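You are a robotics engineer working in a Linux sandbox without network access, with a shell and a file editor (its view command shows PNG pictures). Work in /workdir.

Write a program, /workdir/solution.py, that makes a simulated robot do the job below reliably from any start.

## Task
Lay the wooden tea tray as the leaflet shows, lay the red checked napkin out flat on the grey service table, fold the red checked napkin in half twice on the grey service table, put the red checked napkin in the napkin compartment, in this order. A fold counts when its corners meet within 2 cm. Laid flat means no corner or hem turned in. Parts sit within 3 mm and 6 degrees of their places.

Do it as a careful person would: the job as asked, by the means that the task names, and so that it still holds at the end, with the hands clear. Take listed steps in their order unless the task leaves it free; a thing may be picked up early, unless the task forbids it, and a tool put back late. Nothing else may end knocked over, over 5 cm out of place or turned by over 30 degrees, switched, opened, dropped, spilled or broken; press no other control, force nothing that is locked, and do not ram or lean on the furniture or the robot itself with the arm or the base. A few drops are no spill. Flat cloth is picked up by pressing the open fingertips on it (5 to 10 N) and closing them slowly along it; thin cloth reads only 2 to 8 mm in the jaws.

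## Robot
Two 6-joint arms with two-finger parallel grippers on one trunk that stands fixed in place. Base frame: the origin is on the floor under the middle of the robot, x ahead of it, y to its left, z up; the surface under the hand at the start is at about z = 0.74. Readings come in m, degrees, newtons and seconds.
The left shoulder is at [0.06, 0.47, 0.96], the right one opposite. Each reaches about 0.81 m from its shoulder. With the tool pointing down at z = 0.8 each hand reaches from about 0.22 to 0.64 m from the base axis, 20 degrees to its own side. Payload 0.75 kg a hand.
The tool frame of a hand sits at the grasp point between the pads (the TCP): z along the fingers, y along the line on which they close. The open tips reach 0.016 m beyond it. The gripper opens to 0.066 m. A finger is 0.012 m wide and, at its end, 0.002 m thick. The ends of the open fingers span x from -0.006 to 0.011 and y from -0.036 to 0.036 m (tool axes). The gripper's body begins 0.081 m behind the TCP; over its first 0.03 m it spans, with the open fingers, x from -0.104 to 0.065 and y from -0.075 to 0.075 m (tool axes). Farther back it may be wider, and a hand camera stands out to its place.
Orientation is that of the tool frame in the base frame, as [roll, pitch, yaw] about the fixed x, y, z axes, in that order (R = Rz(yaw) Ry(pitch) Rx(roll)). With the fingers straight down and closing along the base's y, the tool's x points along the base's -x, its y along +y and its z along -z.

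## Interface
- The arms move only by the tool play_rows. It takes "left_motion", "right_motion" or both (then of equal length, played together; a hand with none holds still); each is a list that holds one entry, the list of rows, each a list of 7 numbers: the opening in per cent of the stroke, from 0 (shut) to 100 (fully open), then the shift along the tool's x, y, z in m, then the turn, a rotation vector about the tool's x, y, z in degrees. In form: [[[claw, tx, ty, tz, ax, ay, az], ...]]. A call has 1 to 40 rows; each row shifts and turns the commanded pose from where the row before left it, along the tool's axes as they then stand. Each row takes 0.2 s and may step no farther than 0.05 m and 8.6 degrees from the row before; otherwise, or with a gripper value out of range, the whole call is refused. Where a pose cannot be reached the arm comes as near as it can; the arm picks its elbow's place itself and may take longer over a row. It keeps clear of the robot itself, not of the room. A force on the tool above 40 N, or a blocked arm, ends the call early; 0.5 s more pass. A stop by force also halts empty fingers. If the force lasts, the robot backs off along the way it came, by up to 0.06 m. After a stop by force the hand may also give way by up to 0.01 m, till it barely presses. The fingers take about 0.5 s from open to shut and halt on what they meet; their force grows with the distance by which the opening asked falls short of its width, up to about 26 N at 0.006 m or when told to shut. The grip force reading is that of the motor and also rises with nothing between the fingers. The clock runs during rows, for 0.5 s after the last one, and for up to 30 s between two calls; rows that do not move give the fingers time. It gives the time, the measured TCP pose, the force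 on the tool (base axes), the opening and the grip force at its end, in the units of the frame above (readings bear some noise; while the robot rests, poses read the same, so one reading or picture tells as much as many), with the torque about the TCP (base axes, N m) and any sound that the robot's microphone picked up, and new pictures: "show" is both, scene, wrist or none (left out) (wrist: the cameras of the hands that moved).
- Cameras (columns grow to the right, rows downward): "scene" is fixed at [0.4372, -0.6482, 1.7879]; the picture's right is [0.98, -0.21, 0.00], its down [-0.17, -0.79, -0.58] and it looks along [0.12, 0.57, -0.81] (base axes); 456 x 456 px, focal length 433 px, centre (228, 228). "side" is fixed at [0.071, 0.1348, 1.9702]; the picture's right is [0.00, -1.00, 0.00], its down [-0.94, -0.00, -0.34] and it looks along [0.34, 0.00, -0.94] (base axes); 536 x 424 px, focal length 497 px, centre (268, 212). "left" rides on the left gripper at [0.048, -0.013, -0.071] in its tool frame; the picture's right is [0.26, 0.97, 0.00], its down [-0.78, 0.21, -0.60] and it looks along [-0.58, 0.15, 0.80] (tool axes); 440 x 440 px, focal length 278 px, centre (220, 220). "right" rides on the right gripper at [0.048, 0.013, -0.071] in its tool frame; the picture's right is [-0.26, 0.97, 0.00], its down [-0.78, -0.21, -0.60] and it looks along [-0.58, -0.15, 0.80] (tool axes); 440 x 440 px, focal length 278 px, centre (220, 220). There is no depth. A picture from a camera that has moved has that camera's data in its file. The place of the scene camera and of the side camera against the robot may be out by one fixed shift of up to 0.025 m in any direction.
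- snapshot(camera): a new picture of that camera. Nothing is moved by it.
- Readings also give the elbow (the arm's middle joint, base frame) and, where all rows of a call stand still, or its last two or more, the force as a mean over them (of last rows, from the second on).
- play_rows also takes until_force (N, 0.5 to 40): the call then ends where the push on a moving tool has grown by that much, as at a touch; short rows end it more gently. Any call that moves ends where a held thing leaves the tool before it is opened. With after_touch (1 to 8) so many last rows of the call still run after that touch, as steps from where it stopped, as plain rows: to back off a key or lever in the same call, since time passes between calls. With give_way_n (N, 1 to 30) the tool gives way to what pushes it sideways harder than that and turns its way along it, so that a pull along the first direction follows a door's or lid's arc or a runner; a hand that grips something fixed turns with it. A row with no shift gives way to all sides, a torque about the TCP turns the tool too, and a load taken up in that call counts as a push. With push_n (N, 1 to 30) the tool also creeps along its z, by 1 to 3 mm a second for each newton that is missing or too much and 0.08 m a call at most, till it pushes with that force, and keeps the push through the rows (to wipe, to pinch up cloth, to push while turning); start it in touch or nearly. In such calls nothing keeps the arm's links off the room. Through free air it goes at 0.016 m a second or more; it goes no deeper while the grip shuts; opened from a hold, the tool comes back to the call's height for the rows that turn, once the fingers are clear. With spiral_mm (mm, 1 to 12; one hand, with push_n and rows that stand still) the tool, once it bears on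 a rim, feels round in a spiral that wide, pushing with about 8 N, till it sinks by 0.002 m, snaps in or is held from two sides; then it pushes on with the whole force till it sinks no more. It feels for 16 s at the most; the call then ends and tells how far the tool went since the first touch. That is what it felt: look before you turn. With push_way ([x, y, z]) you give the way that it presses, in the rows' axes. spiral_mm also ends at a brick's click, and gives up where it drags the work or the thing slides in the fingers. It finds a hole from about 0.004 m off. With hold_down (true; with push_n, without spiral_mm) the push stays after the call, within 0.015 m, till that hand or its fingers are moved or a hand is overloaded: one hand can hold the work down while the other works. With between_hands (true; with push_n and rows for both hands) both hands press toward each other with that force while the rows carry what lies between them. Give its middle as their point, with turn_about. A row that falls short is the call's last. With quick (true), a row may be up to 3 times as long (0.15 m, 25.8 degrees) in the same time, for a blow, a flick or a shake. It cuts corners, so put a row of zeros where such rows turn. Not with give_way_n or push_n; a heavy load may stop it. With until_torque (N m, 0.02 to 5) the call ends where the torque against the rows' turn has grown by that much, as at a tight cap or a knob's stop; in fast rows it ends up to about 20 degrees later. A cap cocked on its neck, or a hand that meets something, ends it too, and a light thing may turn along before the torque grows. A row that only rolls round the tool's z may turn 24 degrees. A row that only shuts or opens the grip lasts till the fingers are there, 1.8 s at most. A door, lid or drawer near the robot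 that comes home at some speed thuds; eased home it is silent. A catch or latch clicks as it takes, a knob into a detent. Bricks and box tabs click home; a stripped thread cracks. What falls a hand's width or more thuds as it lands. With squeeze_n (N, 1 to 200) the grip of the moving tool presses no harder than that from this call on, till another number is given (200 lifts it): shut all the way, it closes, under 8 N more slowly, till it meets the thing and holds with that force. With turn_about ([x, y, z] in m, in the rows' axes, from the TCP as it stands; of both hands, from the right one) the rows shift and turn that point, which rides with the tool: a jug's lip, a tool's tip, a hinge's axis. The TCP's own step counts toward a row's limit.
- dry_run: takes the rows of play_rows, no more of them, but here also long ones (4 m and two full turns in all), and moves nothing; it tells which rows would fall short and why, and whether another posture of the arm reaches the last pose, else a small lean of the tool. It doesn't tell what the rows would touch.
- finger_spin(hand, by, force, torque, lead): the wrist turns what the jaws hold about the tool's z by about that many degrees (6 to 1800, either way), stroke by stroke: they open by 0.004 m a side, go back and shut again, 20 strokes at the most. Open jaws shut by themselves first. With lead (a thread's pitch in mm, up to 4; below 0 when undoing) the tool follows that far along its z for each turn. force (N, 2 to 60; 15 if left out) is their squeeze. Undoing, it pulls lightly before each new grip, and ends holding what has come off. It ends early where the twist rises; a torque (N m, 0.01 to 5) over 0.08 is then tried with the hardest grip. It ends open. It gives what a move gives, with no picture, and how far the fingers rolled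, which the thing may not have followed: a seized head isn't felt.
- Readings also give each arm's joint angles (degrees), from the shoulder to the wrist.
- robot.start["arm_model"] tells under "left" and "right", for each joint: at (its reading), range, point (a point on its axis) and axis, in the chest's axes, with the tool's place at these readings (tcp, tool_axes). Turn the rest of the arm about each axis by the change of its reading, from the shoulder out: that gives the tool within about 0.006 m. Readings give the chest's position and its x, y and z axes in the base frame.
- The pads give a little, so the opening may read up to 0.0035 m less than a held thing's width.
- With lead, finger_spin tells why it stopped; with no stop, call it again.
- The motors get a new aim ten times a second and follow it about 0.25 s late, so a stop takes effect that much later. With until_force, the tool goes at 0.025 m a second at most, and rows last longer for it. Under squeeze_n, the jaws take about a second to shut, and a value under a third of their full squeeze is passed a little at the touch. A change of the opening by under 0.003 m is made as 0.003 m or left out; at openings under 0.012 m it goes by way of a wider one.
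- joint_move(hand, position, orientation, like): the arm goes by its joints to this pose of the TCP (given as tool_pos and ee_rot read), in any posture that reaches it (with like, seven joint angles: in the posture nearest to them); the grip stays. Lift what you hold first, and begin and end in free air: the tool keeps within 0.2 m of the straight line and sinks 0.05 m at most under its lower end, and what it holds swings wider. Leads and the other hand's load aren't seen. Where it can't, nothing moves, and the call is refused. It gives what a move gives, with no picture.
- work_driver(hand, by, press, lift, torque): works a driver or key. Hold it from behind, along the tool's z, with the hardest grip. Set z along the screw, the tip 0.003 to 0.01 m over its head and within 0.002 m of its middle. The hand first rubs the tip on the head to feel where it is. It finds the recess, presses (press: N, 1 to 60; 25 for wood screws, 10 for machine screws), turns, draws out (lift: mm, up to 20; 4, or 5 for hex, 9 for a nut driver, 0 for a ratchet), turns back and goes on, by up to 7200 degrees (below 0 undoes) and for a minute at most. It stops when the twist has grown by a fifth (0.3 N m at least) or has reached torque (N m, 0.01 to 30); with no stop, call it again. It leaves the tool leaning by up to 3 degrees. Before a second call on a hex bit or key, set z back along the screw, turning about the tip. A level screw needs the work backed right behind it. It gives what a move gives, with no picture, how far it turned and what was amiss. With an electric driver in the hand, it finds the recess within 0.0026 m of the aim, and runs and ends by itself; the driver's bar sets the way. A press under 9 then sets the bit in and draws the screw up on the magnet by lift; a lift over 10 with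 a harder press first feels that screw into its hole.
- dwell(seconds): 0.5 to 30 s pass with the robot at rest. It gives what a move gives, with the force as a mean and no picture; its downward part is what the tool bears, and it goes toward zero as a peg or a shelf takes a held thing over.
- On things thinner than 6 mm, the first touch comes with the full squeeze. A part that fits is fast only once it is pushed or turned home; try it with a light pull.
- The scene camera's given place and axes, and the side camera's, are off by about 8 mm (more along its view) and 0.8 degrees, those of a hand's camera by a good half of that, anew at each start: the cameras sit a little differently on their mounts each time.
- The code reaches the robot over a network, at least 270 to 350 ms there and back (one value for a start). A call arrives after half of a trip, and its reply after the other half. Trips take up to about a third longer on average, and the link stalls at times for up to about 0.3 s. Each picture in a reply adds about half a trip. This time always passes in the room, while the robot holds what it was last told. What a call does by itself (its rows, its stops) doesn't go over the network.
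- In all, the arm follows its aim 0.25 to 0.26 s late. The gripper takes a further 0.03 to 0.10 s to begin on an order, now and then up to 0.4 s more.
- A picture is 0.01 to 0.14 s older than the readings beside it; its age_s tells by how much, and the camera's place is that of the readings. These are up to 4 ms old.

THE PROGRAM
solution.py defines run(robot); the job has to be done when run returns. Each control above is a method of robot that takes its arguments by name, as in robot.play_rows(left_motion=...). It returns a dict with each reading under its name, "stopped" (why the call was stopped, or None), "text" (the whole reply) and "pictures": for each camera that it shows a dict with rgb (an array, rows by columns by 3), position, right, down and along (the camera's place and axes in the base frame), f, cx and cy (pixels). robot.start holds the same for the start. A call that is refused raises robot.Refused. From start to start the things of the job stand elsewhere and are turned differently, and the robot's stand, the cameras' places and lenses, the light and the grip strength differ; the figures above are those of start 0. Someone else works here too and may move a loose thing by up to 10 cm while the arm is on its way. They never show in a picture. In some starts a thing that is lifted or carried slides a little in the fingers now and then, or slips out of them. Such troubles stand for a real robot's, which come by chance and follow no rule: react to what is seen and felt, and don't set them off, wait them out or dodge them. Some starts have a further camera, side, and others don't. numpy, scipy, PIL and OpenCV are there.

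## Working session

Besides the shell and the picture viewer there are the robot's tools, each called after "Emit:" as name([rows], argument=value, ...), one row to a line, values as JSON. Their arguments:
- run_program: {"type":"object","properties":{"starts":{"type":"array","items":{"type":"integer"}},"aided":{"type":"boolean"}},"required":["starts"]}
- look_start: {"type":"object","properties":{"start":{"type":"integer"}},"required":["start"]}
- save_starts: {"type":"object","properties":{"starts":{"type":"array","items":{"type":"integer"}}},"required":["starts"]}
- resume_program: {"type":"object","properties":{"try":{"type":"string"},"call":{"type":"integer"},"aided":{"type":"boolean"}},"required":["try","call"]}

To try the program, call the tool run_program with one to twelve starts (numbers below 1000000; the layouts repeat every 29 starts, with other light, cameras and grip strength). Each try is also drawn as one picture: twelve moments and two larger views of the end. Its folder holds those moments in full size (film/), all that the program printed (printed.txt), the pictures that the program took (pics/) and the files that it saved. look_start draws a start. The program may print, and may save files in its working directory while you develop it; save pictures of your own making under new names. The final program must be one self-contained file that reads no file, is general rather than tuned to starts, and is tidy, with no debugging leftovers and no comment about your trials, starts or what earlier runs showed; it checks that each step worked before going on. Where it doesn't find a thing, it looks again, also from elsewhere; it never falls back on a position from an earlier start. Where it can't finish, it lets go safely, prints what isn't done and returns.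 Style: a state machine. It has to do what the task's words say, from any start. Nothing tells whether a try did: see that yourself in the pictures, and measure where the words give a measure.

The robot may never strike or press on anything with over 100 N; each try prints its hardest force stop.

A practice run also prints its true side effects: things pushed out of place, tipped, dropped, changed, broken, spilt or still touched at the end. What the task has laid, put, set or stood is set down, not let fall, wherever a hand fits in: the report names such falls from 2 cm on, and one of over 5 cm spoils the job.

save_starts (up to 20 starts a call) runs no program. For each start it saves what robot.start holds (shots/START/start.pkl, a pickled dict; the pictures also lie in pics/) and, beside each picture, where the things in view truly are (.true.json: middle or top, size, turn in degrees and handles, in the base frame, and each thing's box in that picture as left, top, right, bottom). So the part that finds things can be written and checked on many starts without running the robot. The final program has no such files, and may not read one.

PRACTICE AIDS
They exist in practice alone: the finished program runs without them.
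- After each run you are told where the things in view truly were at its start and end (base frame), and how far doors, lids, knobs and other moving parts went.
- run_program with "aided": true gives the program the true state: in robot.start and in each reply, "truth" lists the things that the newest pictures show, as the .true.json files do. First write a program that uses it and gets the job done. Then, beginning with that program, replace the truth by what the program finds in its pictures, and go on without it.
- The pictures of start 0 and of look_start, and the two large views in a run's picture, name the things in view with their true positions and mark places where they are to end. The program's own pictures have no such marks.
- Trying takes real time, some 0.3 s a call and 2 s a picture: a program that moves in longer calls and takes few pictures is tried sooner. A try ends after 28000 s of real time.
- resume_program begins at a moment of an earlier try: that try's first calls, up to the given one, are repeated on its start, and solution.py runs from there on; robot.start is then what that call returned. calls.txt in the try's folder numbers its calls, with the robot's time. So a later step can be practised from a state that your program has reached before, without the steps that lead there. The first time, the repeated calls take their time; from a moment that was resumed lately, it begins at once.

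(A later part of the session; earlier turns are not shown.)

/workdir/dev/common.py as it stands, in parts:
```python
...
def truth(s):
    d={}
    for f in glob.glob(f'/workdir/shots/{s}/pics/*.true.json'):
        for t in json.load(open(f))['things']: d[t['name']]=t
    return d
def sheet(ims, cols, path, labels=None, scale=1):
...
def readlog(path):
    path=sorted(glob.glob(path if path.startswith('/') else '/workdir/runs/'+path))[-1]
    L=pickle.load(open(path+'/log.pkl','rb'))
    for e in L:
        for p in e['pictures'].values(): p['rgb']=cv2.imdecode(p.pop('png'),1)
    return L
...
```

Emit:
run_program(starts=[150,130,134,8,15,144,140,142,180,17,9,21], aided=true)

```text
start 150: the program ran to its end; ended at 261 s after 95 calls; force stops 0; side effects: none; picture: runs/034_start150/film.png
truly, at the start (base frame, m): small steel teapot middle [0.539, 0.492, 0.78], turned -147.0 degrees; tea infuser middle [0.453, 0.294, 0.764], turned 158.0 degrees; teapot lid middle [0.654, 0.266, 0.755], turned 88.0 degrees; clay cup middle [0.313, 0.293, 0.771], turned 84.0 degrees; red checked napkin middle [0.437, 0.047, 0.741], its own corners [[0.22, 0.139, 0.741], [0.346, -0.134, 0.779], [0.644, -0.043, 0.741], [0.521, 0.255, 0.741]], 100% lying open; grey service table top [0.57, 0.09, 0.74], turned -90.0 degrees; napkin compartment top [0.369, -0.255, 0.746], turned -90.0 degrees; wooden tea tray middle [0.438, -0.255, 0.753], turned -90.0 degrees; tea tray leaflet middle [0.743, -0.151, 0.873], turned -94.0 degrees
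truly, at the end (base frame, m): small steel teapot middle [0.539, 0.492, 0.78], turned -147.0 degrees; tea infuser middle [0.453, 0.294, 0.764], turned 158.0 degrees; teapot lid middle [0.654, 0.266, 0.755], turned 88.0 degrees; clay cup middle [0.313, 0.293, 0.771], turned 84.0 degrees; red checked napkin middle [0.355, -0.277, 0.751], its own corners [[0.436, -0.2, 0.747], [0.423, -0.201, 0.75], [0.423, -0.201, 0.749], [0.429, -0.201, 0.748]], 27% lying open; grey service table top [0.57, 0.09, 0.74], turned -90.0 degrees; napkin compartment top [0.369, -0.255, 0.746], turned -90.0 degrees; wooden tea tray middle [0.438, -0.255, 0.753], turned -90.0 degrees
  in box -16,-22 tray -2,1 | real 746

start 130: the program ran to its end; ended at 242 s after 94 calls; force stops 0; side effects: none; picture: runs/034_start130/film.png
truly, at the start (base frame, m): small steel teapot middle [0.459, 0.448, 0.78], turned -82.0 degrees; tea infuser middle [0.294, 0.391, 0.764], turned 102.0 degrees; teapot lid middle [0.433, 0.311, 0.755], turned 35.0 degrees; clay cup middle [0.323, 0.486, 0.771], turned -23.0 degrees; red checked napkin middle [0.386, 0.087, 0.74], its own corners [[0.193, 0.219, 0.729], [0.252, -0.097, 0.741], [0.57, -0.041, 0.741], [0.509, 0.276, 0.741]], 100% lying open; grey service table top [0.57, 0.09, 0.74], turned -90.0 degrees; napkin compartment top [0.369, -0.255, 0.746], turned -90.0 degrees; wooden tea tray middle [0.438, -0.255, 0.753], turned -90.0 degrees
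truly, at the end (base frame, m): small steel teapot middle [0.459, 0.448, 0.78], turned -82.0 degrees; tea infuser middle [0.294, 0.391, 0.764], turned 102.0 degrees; teapot lid middle [0.433, 0.311, 0.755], turned 35.0 degrees; clay cup middle [0.323, 0.486, 0.771], turned -23.0 degrees; red checked napkin middle [0.348, -0.286, 0.751], its own corners [[0.423, -0.209, 0.747], [0.417, -0.209, 0.749], [0.42, -0.211, 0.748], [0.419, -0.206, 0.747]], 25% lying open; grey service table top [0.57, 0.09, 0.74], turned -90.0 degrees; napkin compartment top [0.369, -0.255, 0.746], turned -90.0 degrees; wooden tea tray middle [0.438, -0.255, 0.753], turned -90.0 degrees
  in box -20,-29 tray 2,-1 | real 681

start 134: the program ran to its end; ended at 257 s after 107 calls; force stops 0; side effects: none; picture: runs/034_start134/film.png
truly, at the start (base frame, m): small steel teapot middle [0.497, 0.481, 0.78], turned 83.0 degrees; tea infuser middle [0.475, 0.278, 0.764], turned 87.0 degrees; teapot lid middle [0.439, 0.614, 0.755], turned -130.0 degrees; clay cup middle [0.295, 0.311, 0.771], turned -60.0 degrees; red checked napkin middle [0.394, 0.062, 0.74], its own corners [[0.315, 0.284, 0.741], [0.189, -0.007, 0.715], [0.465, -0.132, 0.771], [0.604, 0.142, 0.741]], 100% lying open; grey service table top [0.57, 0.09, 0.74], turned -90.0 degrees; napkin compartment top [0.369, -0.255, 0.746], turned -90.0 degrees; wooden tea tray middle [0.438, -0.255, 0.753], turned -90.0 degrees
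truly, at the end (base frame, m): small steel teapot middle [0.497, 0.481, 0.78], turned 83.0 degrees; tea infuser middle [0.475, 0.278, 0.764], turned 87.0 degrees; teapot lid middle [0.439, 0.614, 0.755], turned -130.0 degrees; clay cup middle [0.295, 0.311, 0.771], turned -60.0 degrees; red checked napkin middle [0.355, -0.282, 0.75], its own corners [[0.432, -0.213, 0.747], [0.44, -0.212, 0.749], [0.433, -0.193, 0.747], [0.432, -0.228, 0.748]], 28% lying open; grey service table top [0.57, 0.09, 0.74], turned -90.0 degrees; napkin compartment top [0.369, -0.255, 0.746], turned -90.0 degrees; wooden tea tray middle [0.438, -0.255, 0.753], turned -90.0 degrees
  in box -12,-18 tray -3,2 | real 728

start 8: the program ran to its end; ended at 237 s after 97 calls; force stops 0; side effects: none; picture: runs/034_start8/film.png
truly, at the start (base frame, m): small steel teapot middle [0.56, 0.443, 0.78], turned 32.0 degrees; tea infuser middle [0.292, 0.388, 0.764], turned -69.0 degrees; teapot lid middle [0.387, 0.442, 0.755], turned -68.0 degrees; clay cup middle [0.42, 0.318, 0.771], turned -158.0 degrees; red checked napkin middle [0.433, 0.08, 0.741], its own corners [[0.254, 0.235, 0.741], [0.279, -0.087, 0.741], [0.601, -0.069, 0.744], [0.576, 0.253, 0.741]], 100% lying open; grey service table top [0.52, 0.04, 0.74], turned -90.0 degrees; napkin compartment top [0.319, -0.305, 0.746], turned -90.0 degrees; wooden tea tray middle [0.388, -0.305, 0.753], turned -90.0 degrees
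truly, at the end (base frame, m): small steel teapot middle [0.56, 0.443, 0.78], turned 32.0 degrees; tea infuser middle [0.292, 0.388, 0.764], turned -69.0 degrees; teapot lid middle [0.387, 0.442, 0.755], turned -68.0 degrees; clay cup middle [0.42, 0.318, 0.771], turned -158.0 degrees; red checked napkin middle [0.311, -0.322, 0.751], its own corners [[0.392, -0.243, 0.747], [0.378, -0.245, 0.75], [0.379, -0.245, 0.749], [0.386, -0.244, 0.748]], 26% lying open; grey service table top [0.52, 0.04, 0.74], turned -90.0 degrees; napkin compartment top [0.319, -0.305, 0.746], turned -90.0 degrees; wooden tea tray middle [0.388, -0.305, 0.753], turned -90.0 degrees
  in box -7,-22 tray 1,0 | real 693

start 15: the program ran to its end; ended at 248 s after 104 calls; force stops 0; side effects: none; picture: runs/034_start15/film.png
truly, at the start (base frame, m): small steel teapot middle [0.591, 0.38, 0.78], turned -140.0 degrees; tea infuser middle [0.345, 0.328, 0.764], turned -103.0 degrees; teapot lid middle [0.457, 0.404, 0.755], turned -177.0 degrees; clay cup middle [0.439, 0.546, 0.771], turned 44.0 degrees; red checked napkin middle [0.467, 0.069, 0.74], its own corners [[0.267, 0.196, 0.741], [0.339, -0.119, 0.741], [0.655, -0.053, 0.746], [0.583, 0.262, 0.741]], 100% lying open; grey service table top [0.57, 0.09, 0.74], turned -90.0 degrees; napkin compartment top [0.369, -0.255, 0.746], turned -90.0 degrees; wooden tea tray middle [0.438, -0.255, 0.753], turned -90.0 degrees
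truly, at the end (base frame, m): small steel teapot middle [0.591, 0.38, 0.78], turned -140.0 degrees; tea infuser middle [0.345, 0.328, 0.764], turned -103.0 degrees; teapot lid middle [0.457, 0.404, 0.755], turned -177.0 degrees; clay cup middle [0.439, 0.546, 0.771], turned 44.0 degrees; red checked napkin middle [0.361, -0.274, 0.751], its own corners [[0.435, -0.209, 0.747], [0.438, -0.207, 0.75], [0.457, -0.199, 0.747], [0.431, -0.209, 0.748]], 28% lying open; grey service table top [0.57, 0.09, 0.74], turned -90.0 degrees; napkin compartment top [0.369, -0.255, 0.746], turned -90.0 degrees; wooden tea tray middle [0.438, -0.255, 0.753], turned -90.0 degrees
  in box -8,-9 tray 1,1 | real 752

start 144: the program ran to its end; ended at 292 s after 120 calls; force stops 0; side effects: none; picture: runs/034_start144/film.png
truly, at the start (base frame, m): small steel teapot middle [0.592, 0.358, 0.78], turned -107.0 degrees; tea infuser middle [0.626, 0.217, 0.764], turned 9.0 degrees; teapot lid middle [0.415, 0.261, 0.755], turned -173.0 degrees; clay cup middle [0.378, 0.404, 0.771], turned 146.0 degrees; red checked napkin middle [0.478, 0.005, 0.74], its own corners [[0.278, 0.13, 0.741], [0.352, -0.184, 0.746], [0.668, -0.116, 0.741], [0.594, 0.198, 0.741]], 100% lying open; grey service table top [0.62, 0.04, 0.74], turned -90.0 degrees; napkin compartment top [0.419, -0.305, 0.746], turned -90.0 degrees; wooden tea tray middle [0.488, -0.305, 0.753], turned -90.0 degrees
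truly, at the end (base frame, m): small steel teapot middle [0.592, 0.358, 0.78], turned -107.0 degrees; tea infuser middle [0.626, 0.217, 0.764], turned 9.0 degrees; teapot lid middle [0.415, 0.261, 0.755], turned -173.0 degrees; clay cup middle [0.378, 0.404, 0.771], turned 146.0 degrees; red checked napkin middle [0.413, -0.326, 0.75], its own corners [[0.496, -0.245, 0.747], [0.479, -0.257, 0.75], [0.484, -0.248, 0.749], [0.486, -0.246, 0.748]], 26% lying open; grey service table top [0.62, 0.04, 0.74], turned -90.0 degrees; napkin compartment top [0.419, -0.286, 0.746], turned -93.0 degrees; wooden tea tray middle [0.487, -0.29, 0.753], turned -93.0 degrees
  in box -6,-24 tray -3,17 | real 824

start 140: the program ran to its end; ended at 231 s after 90 calls; force stops 0; side effects: none; picture: runs/034_start140/film.png
truly, at the start (base frame, m): small steel teapot middle [0.588, 0.442, 0.78], turned 53.0 degrees; tea infuser middle [0.51, 0.288, 0.764], turned 6.0 degrees; teapot lid middle [0.339, 0.27, 0.755], turned -105.0 degrees; clay cup middle [0.45, 0.42, 0.771], turned -104.0 degrees; red checked napkin middle [0.435, 0.051, 0.741], its own corners [[0.327, 0.257, 0.755], [0.231, -0.048, 0.741], [0.538, -0.149, 0.741], [0.632, 0.159, 0.741]], 100% lying open; grey service table top [0.52, 0.04, 0.74], turned -90.0 degrees; napkin compartment top [0.319, -0.305, 0.746], turned -90.0 degrees; wooden tea tray middle [0.388, -0.305, 0.753], turned -90.0 degrees; tea tray leaflet middle [0.697, -0.17, 0.873], turned -91.0 degrees
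truly, at the end (base frame, m): small steel teapot middle [0.588, 0.442, 0.78], turned 53.0 degrees; tea infuser middle [0.51, 0.288, 0.764], turned 6.0 degrees; teapot lid middle [0.339, 0.27, 0.755], turned -105.0 degrees; clay cup middle [0.45, 0.42, 0.771], turned -104.0 degrees; red checked napkin middle [0.308, -0.326, 0.75], its own corners [[0.388, -0.249, 0.747], [0.38, -0.254, 0.75], [0.382, -0.252, 0.749], [0.381, -0.249, 0.748]], 26% lying open; grey service table top [0.52, 0.04, 0.74], turned -90.0 degrees; napkin compartment top [0.319, -0.305, 0.746], turned -90.0 degrees; wooden tea tray middle [0.388, -0.305, 0.753], turned -90.0 degrees
  in box -4,-21 tray 0,3 | real 671

start 142: the program ran to its end; ended at 270 s after 105 calls; force stops 0; side effects: none; picture: runs/034_start142/film.png
truly, at the start (base frame, m): small steel teapot middle [0.636, 0.304, 0.78], turned -27.0 degrees; tea infuser middle [0.452, 0.38, 0.764], turned -48.0 degrees; teapot lid middle [0.402, 0.245, 0.755], turned 105.0 degrees; clay cup middle [0.494, 0.513, 0.771], turned -38.0 degrees; red checked napkin middle [0.466, 0.052, 0.741], its own corners [[0.382, 0.26, 0.777], [0.255, -0.024, 0.74], [0.547, -0.157, 0.741], [0.673, 0.14, 0.741]], 100% lying open; grey service table top [0.62, 0.04, 0.74], turned -90.0 degrees; napkin compartment top [0.419, -0.305, 0.746], turned -90.0 degrees
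truly, at the end (base frame, m): small steel teapot middle [0.636, 0.304, 0.78], turned -27.0 degrees; tea infuser middle [0.452, 0.38, 0.764], turned -48.0 degrees; teapot lid middle [0.402, 0.245, 0.755], turned 105.0 degrees; clay cup middle [0.494, 0.513, 0.771], turned -38.0 degrees; red checked napkin middle [0.417, -0.329, 0.753], its own corners [[0.51, -0.247, 0.747], [0.516, -0.247, 0.749], [0.446, -0.242, 0.747], [0.332, -0.241, 0.747]], 31% lying open; grey service table top [0.62, 0.04, 0.74], turned -90.0 degrees; napkin compartment top [0.419, -0.305, 0.746], turned -90.0 degrees; wooden tea tray middle [0.488, -0.305, 0.753], turned -90.0 degrees
  in box -2,-19 tray 0,-1 | real 740

start 180: the program ran to its end; ended at 266 s after 107 calls; force stops 0; side effects: none; picture: runs/034_start180/film.png
truly, at the start (base frame, m): small steel teapot middle [0.632, 0.411, 0.78], turned -107.0 degrees; tea infuser middle [0.369, 0.424, 0.764], turned -143.0 degrees; teapot lid middle [0.504, 0.427, 0.755], turned -7.0 degrees; clay cup middle [0.445, 0.268, 0.771], turned -31.0 degrees; red checked napkin middle [0.382, 0.054, 0.74], its own corners [[0.22, 0.226, 0.741], [0.213, -0.097, 0.74], [0.536, -0.111, 0.741], [0.543, 0.212, 0.741]], 100% lying open; grey service table top [0.57, 0.09, 0.74], turned -90.0 degrees; napkin compartment top [0.369, -0.255, 0.746], turned -90.0 degrees; wooden tea tray middle [0.438, -0.255, 0.753], turned -90.0 degrees
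truly, at the end (base frame, m): small steel teapot middle [0.632, 0.411, 0.78], turned -107.0 degrees; tea infuser middle [0.369, 0.424, 0.764], turned -143.0 degrees; teapot lid middle [0.504, 0.427, 0.755], turned -7.0 degrees; clay cup middle [0.445, 0.268, 0.771], turned -31.0 degrees; red checked napkin middle [0.352, -0.247, 0.753], its own corners [[0.465, -0.176, 0.748], [0.447, -0.18, 0.749], [0.326, -0.139, 0.771], [0.242, -0.168, 0.751]], 36% lying open; grey service table top [0.57, 0.09, 0.74], turned -90.0 degrees; napkin compartment top [0.369, -0.255, 0.746], turned -90.0 degrees; wooden tea tray middle [0.438, -0.255, 0.753], turned -90.0 degrees
  in box -17,13 tray 1,3 | real 768

start 17: the program ran to its end; ended at 300 s after 131 calls; force stops 0; side effects: none; picture: runs/034_start17/film.png
truly, at the start (base frame, m): small steel teapot middle [0.604, 0.325, 0.78], turned -82.0 degrees; tea infuser middle [0.387, 0.353, 0.764], turned -89.0 degrees; teapot lid middle [0.368, 0.518, 0.755], turned 15.0 degrees; clay cup middle [0.497, 0.596, 0.771], turned 27.0 degrees; red checked napkin middle [0.412, 0.103, 0.74], its own corners [[0.209, 0.225, 0.74], [0.289, -0.088, 0.741], [0.604, -0.014, 0.741], [0.523, 0.299, 0.741]], 100% lying open; grey service table top [0.57, 0.09, 0.74], turned -90.0 degrees; napkin compartment top [0.369, -0.255, 0.746], turned -90.0 degrees; wooden tea tray middle [0.438, -0.255, 0.753], turned -90.0 degrees
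truly, at the end (base frame, m): small steel teapot middle [0.604, 0.325, 0.78], turned -82.0 degrees; tea infuser middle [0.387, 0.353, 0.764], turned -89.0 degrees; teapot lid middle [0.368, 0.518, 0.755], turned 15.0 degrees; clay cup middle [0.497, 0.596, 0.771], turned 27.0 degrees; red checked napkin middle [0.361, -0.27, 0.75], its own corners [[0.447, -0.2, 0.747], [0.431, -0.204, 0.75], [0.434, -0.191, 0.749], [0.449, -0.2, 0.747]], 28% lying open; grey service table top [0.57, 0.09, 0.74], turned -90.0 degrees; napkin compartment top [0.369, -0.255, 0.746], turned -90.0 degrees; wooden tea tray middle [0.438, -0.255, 0.753], turned -90.0 degrees
  in box -8,-16 tray -1,-2 | real 848

start 9: the program ran to its end; ended at 303 s after 126 calls; force stops 0; side effects: none; picture: runs/034_start9/film.png
truly, at the start (base frame, m): small steel teapot middle [0.533, 0.534, 0.78], turned -125.0 degrees; tea infuser middle [0.425, 0.307, 0.764], turned 35.0 degrees; teapot lid middle [0.285, 0.337, 0.755], turned 0.0 degrees; clay cup middle [0.36, 0.516, 0.771], turned 153.0 degrees; red checked napkin middle [0.439, 0.065, 0.74], its own corners [[0.236, 0.186, 0.741], [0.317, -0.126, 0.741], [0.631, -0.052, 0.741], [0.55, 0.261, 0.741]], 100% lying open; grey service table top [0.57, 0.09, 0.74], turned -90.0 degrees; napkin compartment top [0.369, -0.255, 0.746], turned -90.0 degrees; wooden tea tray middle [0.438, -0.255, 0.753], turned -90.0 degrees
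truly, at the end (base frame, m): small steel teapot middle [0.533, 0.534, 0.78], turned -125.0 degrees; tea infuser middle [0.425, 0.307, 0.764], turned 35.0 degrees; teapot lid middle [0.285, 0.337, 0.755], turned 0.0 degrees; clay cup middle [0.36, 0.516, 0.771], turned 153.0 degrees; red checked napkin middle [0.363, -0.288, 0.75], its own corners [[0.444, -0.207, 0.747], [0.44, -0.213, 0.749], [0.434, -0.213, 0.748], [0.433, -0.208, 0.748]], 26% lying open; grey service table top [0.57, 0.09, 0.74], turned -90.0 degrees; napkin compartment top [0.369, -0.255, 0.746], turned -90.0 degrees; wooden tea tray middle [0.438, -0.255, 0.753], turned -90.0 degrees
  in box -3,-43 tray 1,-1 | real 877

start 21: the program ran to its end; ended at 318 s after 142 calls; force stops 0; side effects: none; picture: runs/034_start21/film.png
truly, at the start (base frame, m): small steel teapot middle [0.552, 0.508, 0.78], turned -7.0 degrees; tea infuser middle [0.471, 0.34, 0.764], turned 47.0 degrees; teapot lid middle [0.632, 0.29, 0.755], turned 68.0 degrees; clay cup middle [0.289, 0.48, 0.771], turned 123.0 degrees; red checked napkin middle [0.453, 0.127, 0.74], its own corners [[0.279, 0.287, 0.741], [0.294, -0.035, 0.741], [0.617, -0.027, 0.741], [0.602, 0.296, 0.741]], 100% lying open; grey service table top [0.57, 0.09, 0.74], turned -90.0 degrees; napkin compartment top [0.369, -0.255, 0.746], turned -90.0 degrees; wooden tea tray middle [0.438, -0.255, 0.753], turned -90.0 degrees
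truly, at the end (base frame, m): small steel teapot middle [0.552, 0.508, 0.78], turned -7.0 degrees; tea infuser middle [0.471, 0.34, 0.764], turned 47.0 degrees; teapot lid middle [0.632, 0.29, 0.755], turned 68.0 degrees; clay cup middle [0.289, 0.48, 0.771], turned 123.0 degrees; red checked napkin middle [0.36, -0.278, 0.75], its own corners [[0.442, -0.2, 0.747], [0.425, -0.199, 0.75], [0.436, -0.202, 0.748], [0.43, -0.2, 0.748]], 26% lying open; grey service table top [0.57, 0.09, 0.74], turned -90.0 degrees; napkin compartment top [0.369, -0.255, 0.746], turned -90.0 degrees; wooden tea tray middle [0.438, -0.255, 0.753], turned -90.0 degrees
  in box -3,-23 tray -1,1 | real 899
```

```bash
cd /workdir/dev; cat > q.sh <<'EOF'
r=$1; shift; for d in $(ls -d /workdir/runs/${r}_start* | sort -t t -k3 -n); do echo "== ${d##*start}"; grep -v -e '^STATE' "$@" $d/out.txt | sed 's/  */ /g; s/ hid 0.00//' | cut -c1-170; done
EOF
sh q.sh 034 -e ' end ' -e ' shovel' -e ' in \[' -e 'in box' -e 'held w' | sed 's/ T c [-0-9,]*//'
```

```text
== 8
 saw8 c 431,81 yaw 3 size 335,331 sides 325,326,327,324 area 1.00 | top 5 open 1.0 sides 323,323,323,323
 drag left -110 135 0 lead -130
 drag right -110 135 0 lead -130
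 saw10 c 375,43 yaw -0 size 331,331 sides 323,323,325,326 area 0.99 hid 0.01 | top 1 open 1.0 sides 322,324,321,324
 land -1.6 -0.0
 shut w 23 26 drift 1.5 -1.4
 saw2 c 370,66 yaw 0 size 172,330 sides 164,332,163,317 area 0.51 | top 15 open 0.53 -7,5 | -1,5
 land -1.7 -0.8
 land -0.7 1.7
 balanced -1.7 2.3 along -0.6 -1.1 (8, 18)
 shut w 40 30 drift 0.5 -1.6
 saw2 c 390,75 yaw 1 size 163,166 sides 139,168,162,166 area 0.25 | top 26 open 0.27 -3,4 | 5,4 | 4,-4 MAX 13
 saw2 c 309,28 yaw 0 size 168,164 sides 168,137,166,163 area 0.24 | top 30 open 0.26 -3,4 | 5,3 | 5,-4 MAX 14
 spine w 27
 saw2 c 311,-327 yaw 2 size 178,161 sides 173,137,175,162 area 0.24 | top 40 open 0.26 -6,-1 | 1,0 | 7,1 MAX 14
== 9
 saw8 c 437,66 yaw 13 size 334,329 sides 323,323,325,322 area 0.99 | top 2 open 1.0 sides 323,322,323,323
 drag left 90 135 0 lead 89
 drag right -90 135 0 lead -130
 saw6 c 419,56 yaw 0 size 326,328 sides 317,323,320,323 area 0.96 | top 2 open 1.0 sides 317,321,316,322
 land 2.5 -2.6
 land -1.1 3.4
 land 0.8 -2.3
 shut w 20 20 drift -0.2 -1.7
 saw2 c 370,68 yaw 0 size 171,327 sides 160,329,161,308 area 0.49 | top 16 open 0.52 -11,4 | 0,3
 land -2.5 2.2
 land -0.5 -0.5
 balanced -0.5 -0.3 along -1.5 -0.7 (10, 18)
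 shut w 164 180 drift 0.4 -1.6
fold_again: redo
 saw2 c 368,68 yaw 1 size 165,323 sides 162,316,162,308 area 0.48 | top 16 open 0.51 -9,4 | 3,0
 land -1.0 -0.2
 balanced -1.5 0.3 along -0.7 -1.2 (10, 20)
 shut w 28 32 drift -1.1 -1.1
 saw2 c 394,89 yaw 4 size 165,163 sides 152,158,163,160 area 0.24 | top 30 open 0.26 -11,2 | -9,4 | -7,-5 MAX 16
 saw2 c 355,83 yaw -2 size 168,175 sides 163,159,156,163 area 0.24 | top 29 open 0.26 -10,3 | -8,6 | -7,-4 MAX 15
 spine w 24
 saw2 c 365,-297 yaw -1 size 186,181 sides 155,155,169,170 area 0.26 | top 36 open 0.26 -11,-1 | -6,0 | -1,5 MAX 12
== 15
 saw8 c 465,68 yaw 12 size 335,329 sides 323,321,312,321 area 0.98 | top 6 open 1.0 sides 323,323,323,323
 drag left -90 135 0 lead -85
 drag right -130 135 0 lead -130
 saw8 c 427,49 yaw 1 size 329,326 sides 320,320,320,322 area 0.97 | top 7 open 1.0 sides 320,321,317,323
 land 1.6 -0.8
 shut w 26 26 drift 0.1 -2.2
 saw2 c 373,62 yaw 1 size 172,325 sides 159,324,160,315 area 0.50 | top 15 open 0.53 -4,2 | 3,4
 land -3.0 0.9
 land 1.3 0.8
 land -0.7 2.0
 balanced -1.0 2.6 along 1.0 0.6 (8, 20)
 shut w 35 42 drift 0.3 -0.8
 saw2 c 406,79 yaw 6 size 169,172 sides 147,169,157,156 area 0.25 | top 28 open 0.27 -3,6 | 19,6 | -28,-8 MAX 29
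 saw2 c 360,80 yaw -1 size 171,174 sides 161,145,172,155 area 0.25 | top 28 open 0.27 -2,7 | 28,1 | -28,-4 MAX 28
 spine w 22
 saw2 c 360,-266 yaw -7 size 174,168 sides 153,159,160,157 area 0.25 | top 37 open 0.28 -4,0 | 19,8 | -26,-10 MAX 28
== 17
 saw6 c 414,105 yaw 13 size 329,326 sides 318,320,325,321 area 0.98 | top 2 open 1.0 sides 323,323,324,323
 drag left 110 135 10 lead 130
 drag right -130 135 0 lead -130
 saw6 c 423,58 yaw 1 size 333,324 sides 321,322,322,322 area 0.98 | top 5 open 1.0 sides 322,323,320,323
 land 2.4 1.7
 shut w 22 25 drift 0.3 -0.7
 saw2 c 374,65 yaw 1 size 168,330 sides 160,330,159,315 area 0.50 | top 14 open 0.53 -5,7 | -2,9
 land -4.5 -0.7
 land 1.8 -1.0
 land 1.8 0.1
 land -1.2 1.3
 balanced -1.5 2.8 along -1.2 3.0 (8, 18)
 shut w 17 20 drift 0.6 -0.2
fold_again: redo
 saw2 c 376,71 yaw 4 size 163,323 sides 160,317,160,303 area 0.47 | top 14 open 0.5 -3,11 | 0,5
 land -0.2 0.8
 balanced -0.7 3.2 along -0.3 2.0 (10, 20)
 shut w 22 20 drift -0.6 -0.6
 ! gap 11
 saw2 c 402,63 yaw 0 size 158,167 sides 134,164,153,162 area 0.24 | top 28 open 0.28 5,-1 | 2,8 | 11,-14 MAX 18
 saw2 c 356,79 yaw -6 size 169,166 sides 159,133,165,158 area 0.24 | top 29 open 0.27 4,-1 | 4,8 | 12,-16 MAX 20
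 spine w 87
 saw2 c 362,-269 yaw -1 size 173,164 sides 174,141,164,156 area 0.25 | top 31 open 0.28 2,0 | 3,13 | 15,-9 MAX 19
== 21
 saw6 c 457,125 yaw 2 size 340,331 sides 339,325,324,321 area 0.99 | top 2 open 1.0 sides 323,322,323,323
 drag left -130 135 0 lead -130
 drag right -130 135 0 lead -130
 saw8 c 414,60 yaw 2 size 332,329 sides 320,324,324,325 area 0.98 | top 1 open 1.0 sides 320,323,323,324
 land 0.3 -1.7
 shut w 19 19 drift 0.3 -1.6
 saw2 c 378,63 yaw 1 size 170,328 sides 160,328,159,313 area 0.49 | top 16 open 0.52 -7,4 | 0,5
 land -1.5 -1.4
 land -0.5 -0.8
 balanced -1.0 0.7 along 1.8 0.1 (4, 20)
 shut w 38 35 drift -1.2 -0.4
fold_again: redo
 saw6 c 382,62 yaw 4 size 170,319 sides 159,321,162,299 area 0.47 | top 15 open 0.51 -4,7 | 7,0
 land -2.2 -4.0
 land -2.0 0.7
 land 0.8 3.1
 land -2.0 3.0
 balanced -2.7 4.6 along -0.1 2.1 (4, 22)
 shut w 24 41 drift 0.3 -0.5
 saw2 c 400,70 yaw -6 size 164,163 sides 156,162,158,159 area 0.23 | top 32 open 0.25 -2,0 | 13,-5 | -11,4 MAX 14
 saw2 c 365,76 yaw 0 size 159,171 sides 147,165,161,153 area 0.23 | top 34 open 0.25 -4,0 | 17,-4 | -11,2 MAX 17
 spine w 24
 saw2 c 368,-280 yaw 1 size 176,159 sides 165,155,171,160 area 0.24 | top 30 open 0.26 -12,0 | 11,-3 | -6,2 MAX 17
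== 130
 saw8 c 387,90 yaw 9 size 329,331 sides 312,320,326,325 area 0.99 | top 2 open 1.0 sides 321,322,323,323
 drag left 130 135 0 lead 130
 drag right 30 135 0 lead 21
 saw8 c 416,51 yaw -1 size 325,329 sides 319,324,324,323 area 0.97 | top 2 open 1.0 sides 317,323,322,319
 land 0.3 -0.2
 shut w 36 33 drift 0.9 -1.4
 saw2 c 380,66 yaw -0 size 169,326 sides 164,324,163,310 area 0.49 | top 15 open 0.52 -12,1 | -2,0
 land 0.3 1.5
 balanced 0.0 1.2 along -0.1 -0.7 (8, 20)
 shut w 36 45 drift 0.5 0.5
 saw2 c 398,78 yaw 0 size 162,173 sides 142,171,161,159 area 0.24 | top 29 open 0.27 -5,9 | 4,2 | -5,-3 MAX 12
 saw2 c 363,81 yaw 0 size 165,167 sides 151,137,165,161 area 0.24 | top 30 open 0.26 -4,8 | 4,2 | -5,-3 MAX 11
 spine w 27
 saw2 c 346,-282 yaw 0 size 167,162 sides 157,141,163,160 area 0.22 | top 37 open 0.25 -4,3 | 3,-2 | -1,5 MAX 6
== 134
 saw8 c 394,63 yaw -27 size 351,324 sides 330,316,286,295 area 0.96 | top 31 open 1.0 sides 322,318,308,309
 drag left -90 135 0 lead -130
 drag right 110 110 20 lead 130
 saw8 c 414,54 yaw -8 size 335,320 sides 307,315,320,315 area 0.92 | top 20 open 0.96 sides 304,317,318,318
 drag left -30 135 0 lead -29
 drag right 130 110 20 lead 130
 saw8 c 424,55 yaw -1 size 327,330 sides 314,321,320,308 area 0.91 | top 20 open 0.96 sides 308,321,319,309
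 land -0.6 -1.2
 shut w 24 36 drift 0.3 -1.8
 saw2 c 376,66 yaw 3 size 174,335 sides 164,334,159,302 area 0.49 | top 20 open 0.53 -8,11 | -3,11
 land -3.5 1.1
 land 0.0 0.5
 balanced -0.2 2.5 along 1.6 1.3 (8, 22)
 shut w 39 36 drift -0.3 -0.6
 saw2 c 408,76 yaw 2 size 181,160 sides 165,158,176,153 area 0.26 | top 27 open 0.28 6,-12 | -10,19 | 7,-35 MAX 36
 saw2 c 376,82 yaw -1 size 163,194 sides 162,178,159,177 area 0.26 | top 27 open 0.28 5,-12 | -8,19 | 4,-35 MAX 35
 spine w 24
 saw2 c 359,-275 yaw -5 size 160,175 sides 149,172,156,177 area 0.25 | top 34 open 0.28 0,-15 | -7,19 | -1,-35 MAX 35
== 140
 saw4 c 427,54 yaw -19 size 345,334 sides 330,326,324,324 area 0.99 | top 15 open 1.0 sides 321,320,323,322
 drag left -70 135 0 lead -130
 drag right -110 135 0 lead -109
 saw6 c 376,41 yaw -1 size 326,330 sides 314,320,323,326 area 0.98 | top 2 open 1.0 sides 315,319,320,323
 land 1.2 -2.2
 shut w 34 40 drift -0.5 -2.0
 saw2 c 378,63 yaw -0 size 170,327 sides 159,328,161,312 area 0.49 | top 15 open 0.52 -7,3 | -1,6
 land -1.0 -1.7
 balanced -1.2 0.0 along -0.5 1.2 (4, 20)
 shut w 32 49 drift -1.6 -0.1
 saw2 c 390,78 yaw 0 size 161,167 sides 142,165,161,159 area 0.24 | top 30 open 0.27 -3,6 | 10,3 | -5,-2 MAX 10
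 saw2 c 312,23 yaw 1 size 162,164 sides 156,141,163,163 area 0.23 | top 33 open 0.26 -4,7 | 5,4 | -6,-2 MAX 9
 spine w 27
 saw2 c 314,-330 yaw -1 size 183,161 sides 163,154,164,157 area 0.24 | top 34 open 0.26 -7,0 | 2,2 | -1,3 MAX 10
== 142
 saw10 c 466,52 yaw -24 size 332,328 sides 323,294,334,323 area 0.98 hid 0.03 | top 38 open 1.0 sides 317,313,321,323
 drag left -30 135 0 lead -130
 drag right 110 135 20 lead 130
 saw10 c 476,62 yaw -5 size 319,328 sides 298,318,320,318 area 0.92 hid 0.01 | top 21 open 0.97 sides 297,321,315,318
 drag left -30 135 0 lead -87
 drag right 70 135 20 lead 63
 saw10 c 479,59 yaw -3 size 323,330 sides 288,326,324,323 area 0.90 hid 0.02 | top 25 open 0.94 sides 284,321,320,323
 land -0.5 -0.4
 shut w 17 29 drift 1.4 -1.8
 saw2 c 401,72 yaw 1 size 186,334 sides 186,326,163,313 area 0.52 | top 18 open 0.54 -65,-14 | -1,-23
 land 0.0 2.4
 balanced 1.3 0.9 along -0.2 -1.3 (2, 20)
 shut w 38 46 drift -1.8 -0.9
 saw2 c 398,110 yaw 1 size 167,232 sides 151,162,157,218 area 0.31 | top 32 open 0.33 -176,-16 | -75,10 | -113,-24 MAX 189
 saw2 c 409,29 yaw -4 size 238,166 sides 209,154,169,158 area 0.31 | top 38 open 0.33 -176,-1 | -73,13 | -114,-13 MAX 187
 spine w 29
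 saw3 c 416,-323 yaw 2 size 218,169 sides 186,172,170,158 area 0.29 hid 0.04 | top 47 open 0.31 -178,6 | -70,5 | -114,1 MAX 184
== 144
 saw10 c 478,2 yaw 12 size 336,330 sides 325,321,323,322 area 0.99 hid 0.02 | top 6 open 1.0 sides 323,323,323,323
 drag left 70 135 0 lead 130
 drag right -130 110 0 lead -130
 saw8 c 472,36 yaw 4 size 325,323 sides 316,317,316,319 area 0.94 | top 5 open 0.99 sides 311,314,314,320
 drag left 70 135 0 lead 93
 drag right -30 135 0 lead -40
 saw8 c 476,41 yaw 2 size 324,319 sides 312,314,315,312 area 0.93 hid 0.01 | top 13 open 0.98 sides 300,312,312,319
 land 0.5 -1.2
 shut w 19 42 drift 0.6 -1.0
 saw2 c 398,60 yaw 1 size 172,325 sides 162,327,159,304 area 0.49 | top 17 open 0.51 -13,1 | 1,3
 land -6.2 -1.3
 land -3.0 1.6
 land -0.7 0.8
 balanced -1.2 4.3 along 0.0 2.3 (2, 22)
 shut w 29 51 drift -1.4 1.0
 saw2 c 404,73 yaw -2 size 162,166 sides 152,167,159,164 area 0.24 | top 24 open 0.27 -9,-1 | 6,1 | -4,-3 MAX 11
 saw2 c 415,24 yaw -2 size 164,164 sides 162,154,160,156 area 0.24 | top 22 open 0.26 -9,-1 | 6,2 | -4,-4 MAX 11
 spine w 26
 saw2 c 415,-331 yaw 2 size 170,160 sides 171,147,161,156 area 0.24 | top 38 open 0.26 -10,-1 | 5,9 | 2,2 MAX 21
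== 150
 saw10 c 438,45 yaw 21 size 337,331 sides 330,294,313,326 area 0.98 hid 0.04 | top 39 open 1.0 sides 323,303,314,322
 drag left 130 135 0 lead 130
 drag right -110 110 0 lead -130
 saw8 c 421,45 yaw 2 size 326,322 sides 319,321,311,322 area 0.95 hid 0.01 | top 12 open 0.98 sides 314,322,310,318
 land -2.4 -0.2
 shut w 27 27 drift -0.3 -0.2
 saw2 c 373,67 yaw 0 size 169,322 sides 164,324,160,304 area 0.49 | top 17 open 0.52 -11,3 | -4,2
 land -0.7 -0.7
 balanced -1.7 1.3 along 0.6 0.5 (10, 20)
 shut w 23 42 drift -1.3 -0.0
 saw2 c 403,72 yaw -4 size 168,165 sides 151,164,161,161 area 0.25 | top 23 open 0.27 -6,6 | 1,1 | 1,-3 MAX 12
 saw2 c 364,79 yaw -12 size 161,169 sides 159,146,160,159 area 0.24 | top 21 open 0.27 -4,8 | 2,1 | 1,-3 MAX 13
 spine w 27
 saw3 c 355,-278 yaw 0 size 167,161 sides 164,152,160,160 area 0.24 | top 30 open 0.27 -7,-1 | 0,0 | 6,0 MAX 13
== 180
 saw6 c 385,55 yaw -1 size 333,332 sides 322,321,327,322 area 0.99 | top 2 open 1.0 sides 323,323,323,323
 drag left 130 135 0 lead 130
 drag right 110 135 10 lead 130
 saw8 c 418,51 yaw 0 size 334,330 sides 324,323,328,322 area 0.99 | top 2 open 1.0 sides 322,323,323,323
 land 1.1 0.4
 shut w 19 22 drift -0.3 -2.3
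 saw2 c 373,68 yaw 0 size 172,332 sides 162,326,163,314 area 0.50 | top 16 open 0.54 -6,5 | 2,5
 land -0.7 3.4
 land 3.3 1.1
 land -1.5 -1.4
 land -1.0 1.1
 balanced -1.0 1.3 along -0.6 0.7 (4, 22)
 shut w 19 22 drift 0.5 -1.8
 saw3 c 431,107 yaw -3 size 217,219 sides 178,146,159,198 area 0.32 | top 38 open 0.35 -176,-8 | -133,64 | -34,-69 MAX 176
 saw2 c 360,80 yaw 0 size 242,225 sides 244,202,151,165 area 0.35 | top 33 open 0.37 sides 241,12,147,104 | -94,-45 MAX 241
 spine w 35
 saw3 c 351,-244 yaw 1 size 225,216 sides 217,200,145,160 area 0.33 hid 0.06 | top 45 open 0.36 sides 223,18,130,91 | -84,-29 MAX 223
```

```bash
cd /workdir/dev; cat show.py; python3 - <<'EOF'
from common import *
ims=[];lab=[]
for s in (134,142,144):
    L=readlog(f'034_start{s}')
    es=[e for e in L if e['tag']=='check_flat' and e['pictures']]
    print(s,[e['n'] for e in es])
    # first view of each survey
    firsts=[e for i,e in enumerate(es) if i==0 or e['n']-es[i-1]['n']>3]
    for e in firsts:
        ims.append(e['pictures']['left']['rgb']); lab.append(f"{s} n{e['n']}")
sheet(ims,3,'/workdir/view/a.png',lab)
EOF
```

```text
"""show.py RUN cam tag1,tag2 starts... : sheet of snapshots"""
import sys
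from common import *
run,cam,tags=sys.argv[1:4]; ims=[]; lab=[]; tags=tags.split(',')
for s in sys.argv[4:]:
    L=readlog(f'{run}_start{s}')
    for t in tags:
        c=cam
        if ':' in t: c,t=t.split(':')
        k=-1
        if '#' in t: t,k=t.split('#'); k=int(k)
        es=[e for e in L if e['tag']==t and c in e['pictures']]
        if not es: ims.append(np.zeros((10,10,3),np.uint8)); lab.append(''); continue
        p=es[min(k,len(es)-1)]['pictures'][c]
        if c=='side': im=ortho(p,.17,.66,-.19,.39,.745,.0018)
        elif c=='scene':
            u=proj(p,[.42,.07,.8]); d=np.linalg.norm(p['position']-[.42,.07,.8]); h=p['f']*.27/d; im=crop(p['rgb'],u,h,150/h)[0]
        else: im=cv2.resize(p['rgb'],(300,300),interpolation=cv2.INTER_AREA)
        ims.append(np.clip(im*(110/max(im.mean(),40))**.7,0,255).astype(np.uint8)); lab.append(f'{s} {t}')
sheet(ims,len(tags) if len(tags)>2 else 4 if len(tags)==2 else 5,'/workdir/view/a.png',lab)
134 [2, 3, 4, 5, 12, 13, 14, 15, 22, 23, 24, 25]
142 [2, 3, 4, 5, 6, 14, 15, 16, 17, 18, 26, 27, 28, 29, 30]
144 [2, 3, 4, 5, 6, 14, 15, 16, 17, 25, 26, 27, 28]
```

View /workdir/view/a.png

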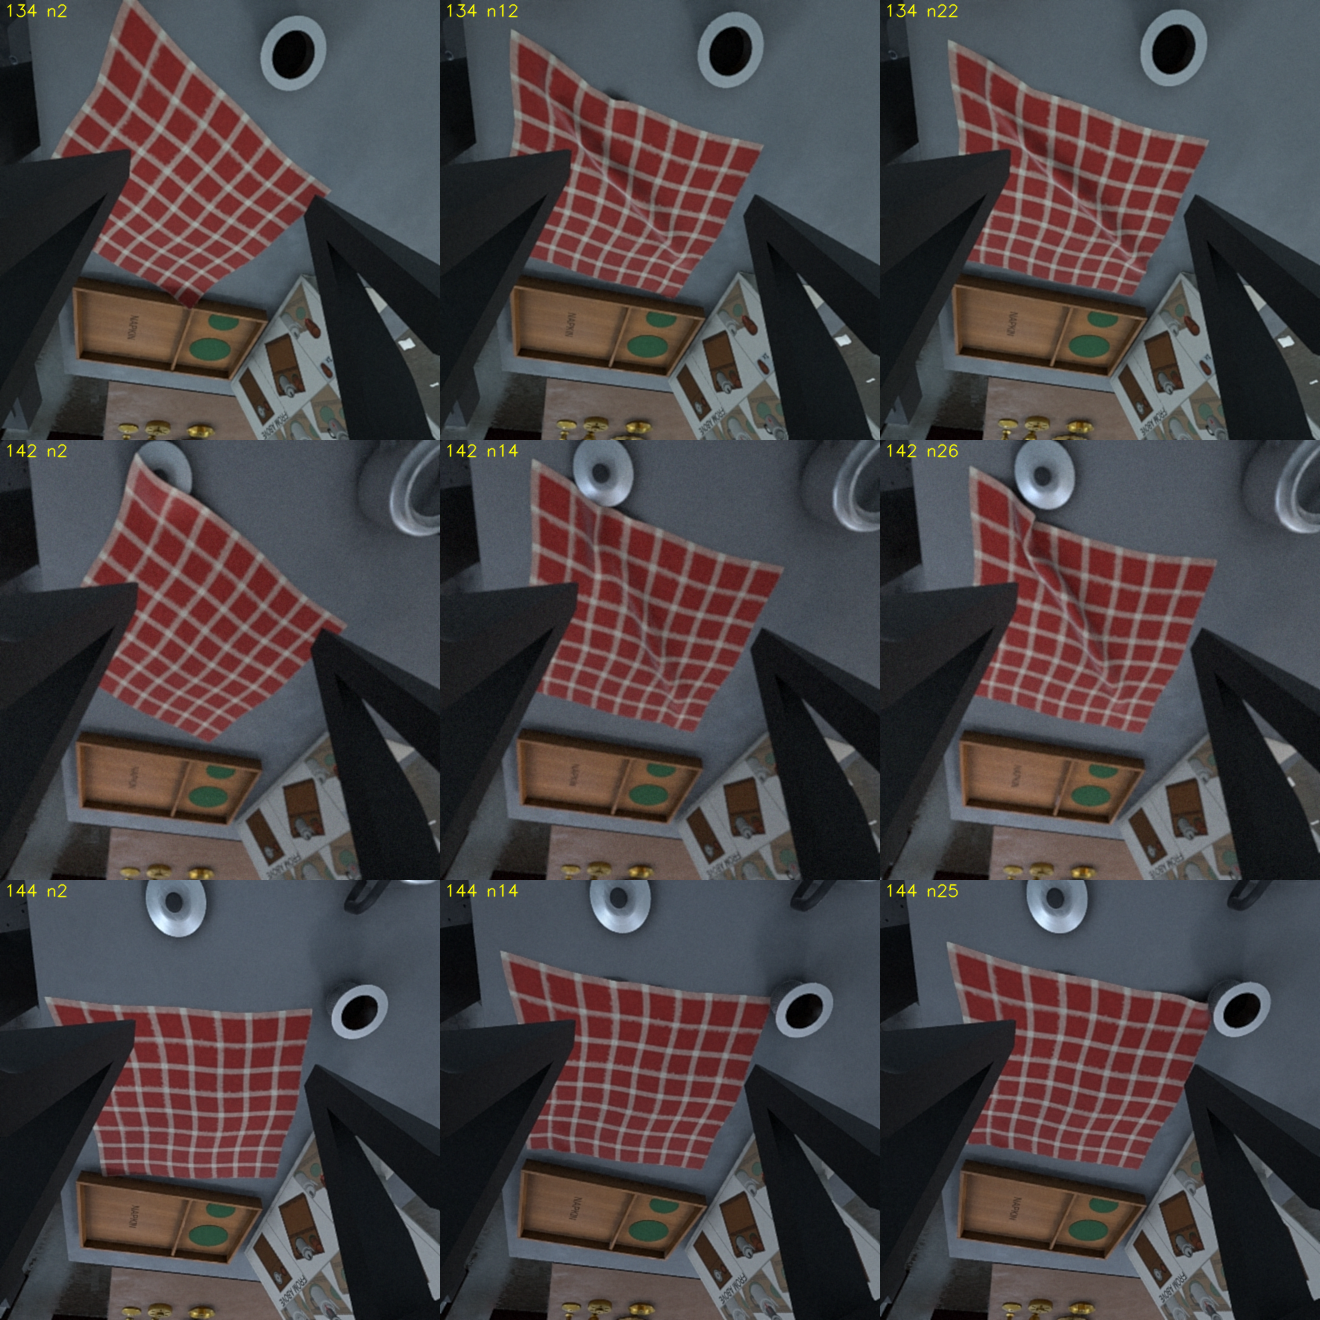

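```bash
cd /workdir/dev; python3 - <<'EOF'
from common import *
import glob
for k in range(29):
    T=truth(k); t=T.get('tea tray leaflet'); tr=T.get('wooden tea tray')
    if t and tr and k<12: print(k,np.array(t['centre'])-tr['centre'],t['size'],t['yaw'],t.get('tilt'))
ims=[];lab=[]
for s in (180,15,8):
    L=readlog(f'034_start{s}')
    es=[e for e in L if e['tag']=='fold_again' and 'right' in e['pictures']]
    ims.append(es[0]['pictures']['right']['rgb']); lab.append(f'{s} hover right')
    e=[e for e in L if e['tag']=='shut2'][-1]; ims.append(e['pictures']['left']['rgb']); lab.append('shut')
    e=[e for e in L if e['tag']=='check_second_fold' and e['pictures']][0]; ims.append(e['pictures']['left']['rgb']); lab.append('F2')
ims=[np.clip(im*(110/max(im.mean(),40))**.7,0,255).astype(np.uint8) for im in ims]
sheet(ims,3,'/workdir/view/a.png',lab)
EOF
sh q.sh 034 | grep -e == -e ' end ' -e 'held w' -e 'shut w' | awk '/==/{printf "\n%s",$2;next} /end/{printf " [%s %s]",$4,$6;next} {printf " %s",$0}' | cut -c1-250
```

```text
2 [0.317 0.122 0.12 ] [0.42, 0.193, 0.265] -98.0 0
4 [0.326 0.21  0.12 ] [0.42, 0.193, 0.265] -101.0 0
5 [0.305 0.104 0.12 ] [0.42, 0.193, 0.265] -94.0 0
11 [0.31  0.034 0.12 ] [0.42, 0.193, 0.265] -88.0 0

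8 [10.0 3.0] [22.5 25.0]  shut w 23 26 drift 1.5 -1.4 [5.5 20.0] [12.0 14.0]  shut w 40 30 drift 0.5 -1.6  held w 20 27
9 [7.0 3.0] [21.0 25.0]  shut w 20 20 drift -0.2 -1.7 [4.0 25.0] [10.5 12.0]  shut w 164 180 drift 0.4 -1.6 [7.0 25.0] [0.0 12.0]  shut w 28 32 drift -1.1 -1.1  held w 28 32
15 [10.0 3.0] [21.0 25.0]  shut w 26 26 drift 0.1 -2.2 [2.5 19.5] [13.5 16.5]  shut w 35 42 drift 0.3 -0.8  held w 35 38
17 [10.0 3.0] [22.5 3.0]  shut w 22 25 drift 0.3 -0.7 [5.5 19.0] [12.0 13.5]  shut w 17 20 drift 0.6 -0.2 [3.5 24.5] [4.5 12.0]  shut w 22 20 drift -0.6 -0.6  held w 17 20
21 [11.5 3.0] [22.5 25.0]  shut w 19 19 drift 0.3 -1.6 [2.5 20.0] [12.0 13.5]  shut w 38 35 drift -1.2 -0.4 [-0.5 23.5] [12.0 16.5]  shut w 24 41 drift 0.3 -0.5  held w 22 38
130 [5.5 3.0] [24.0 25.0]  shut w 36 33 drift 0.9 -1.4 [2.0 20.0] [7.5 10.5]  shut w 36 45 drift 0.5 0.5  held w 18 39
134 [-2.0 3.0] [18.0 3.0]  shut w 24 36 drift 0.3 -1.8 [-2.0 21.5] [7.0 13.0]  shut w 39 36 drift -0.3 -0.6  held w 24 33
140 [8.5 3.0] [23.0 25.0]  shut w 34 40 drift -0.5 -2.0 [1.0 20.5] [12.0 12.0]  shut w 32 49 drift -1.6 -0.1  held w 15 42
142 [-9.5 3.0] [20.0 25.0]  shut w 17 29 drift 1.4 -1.8 [13.0 25.0] [3.0 3.0]  shut w 38 46 drift -1.8 -0.9  held w 32 17
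144 [10.0 3.0] [10.5 25.0]  shut w 19 42 drift 0.6 -1.0 [1.0 25.0] [13.0 13.5]  shut w 29 51 drift -1.4 1.0  held w 16 48
150 [1.0 3.0] [18.0 25.0]  shut w 27 27 drift -0.3 -0.2 [2.5 23.5] [4.5 8.5]  shut w 23 42 drift -1.3 -0.0  held w 23 34
180 [9.0 3.0] [22.5 25.0]  shut w 19 22 drift -0.3 -2.3 [3.0 18.5] [7.5 15.0]  shut w 19 22 drift 0.5 -1.8  held w 19 19
```

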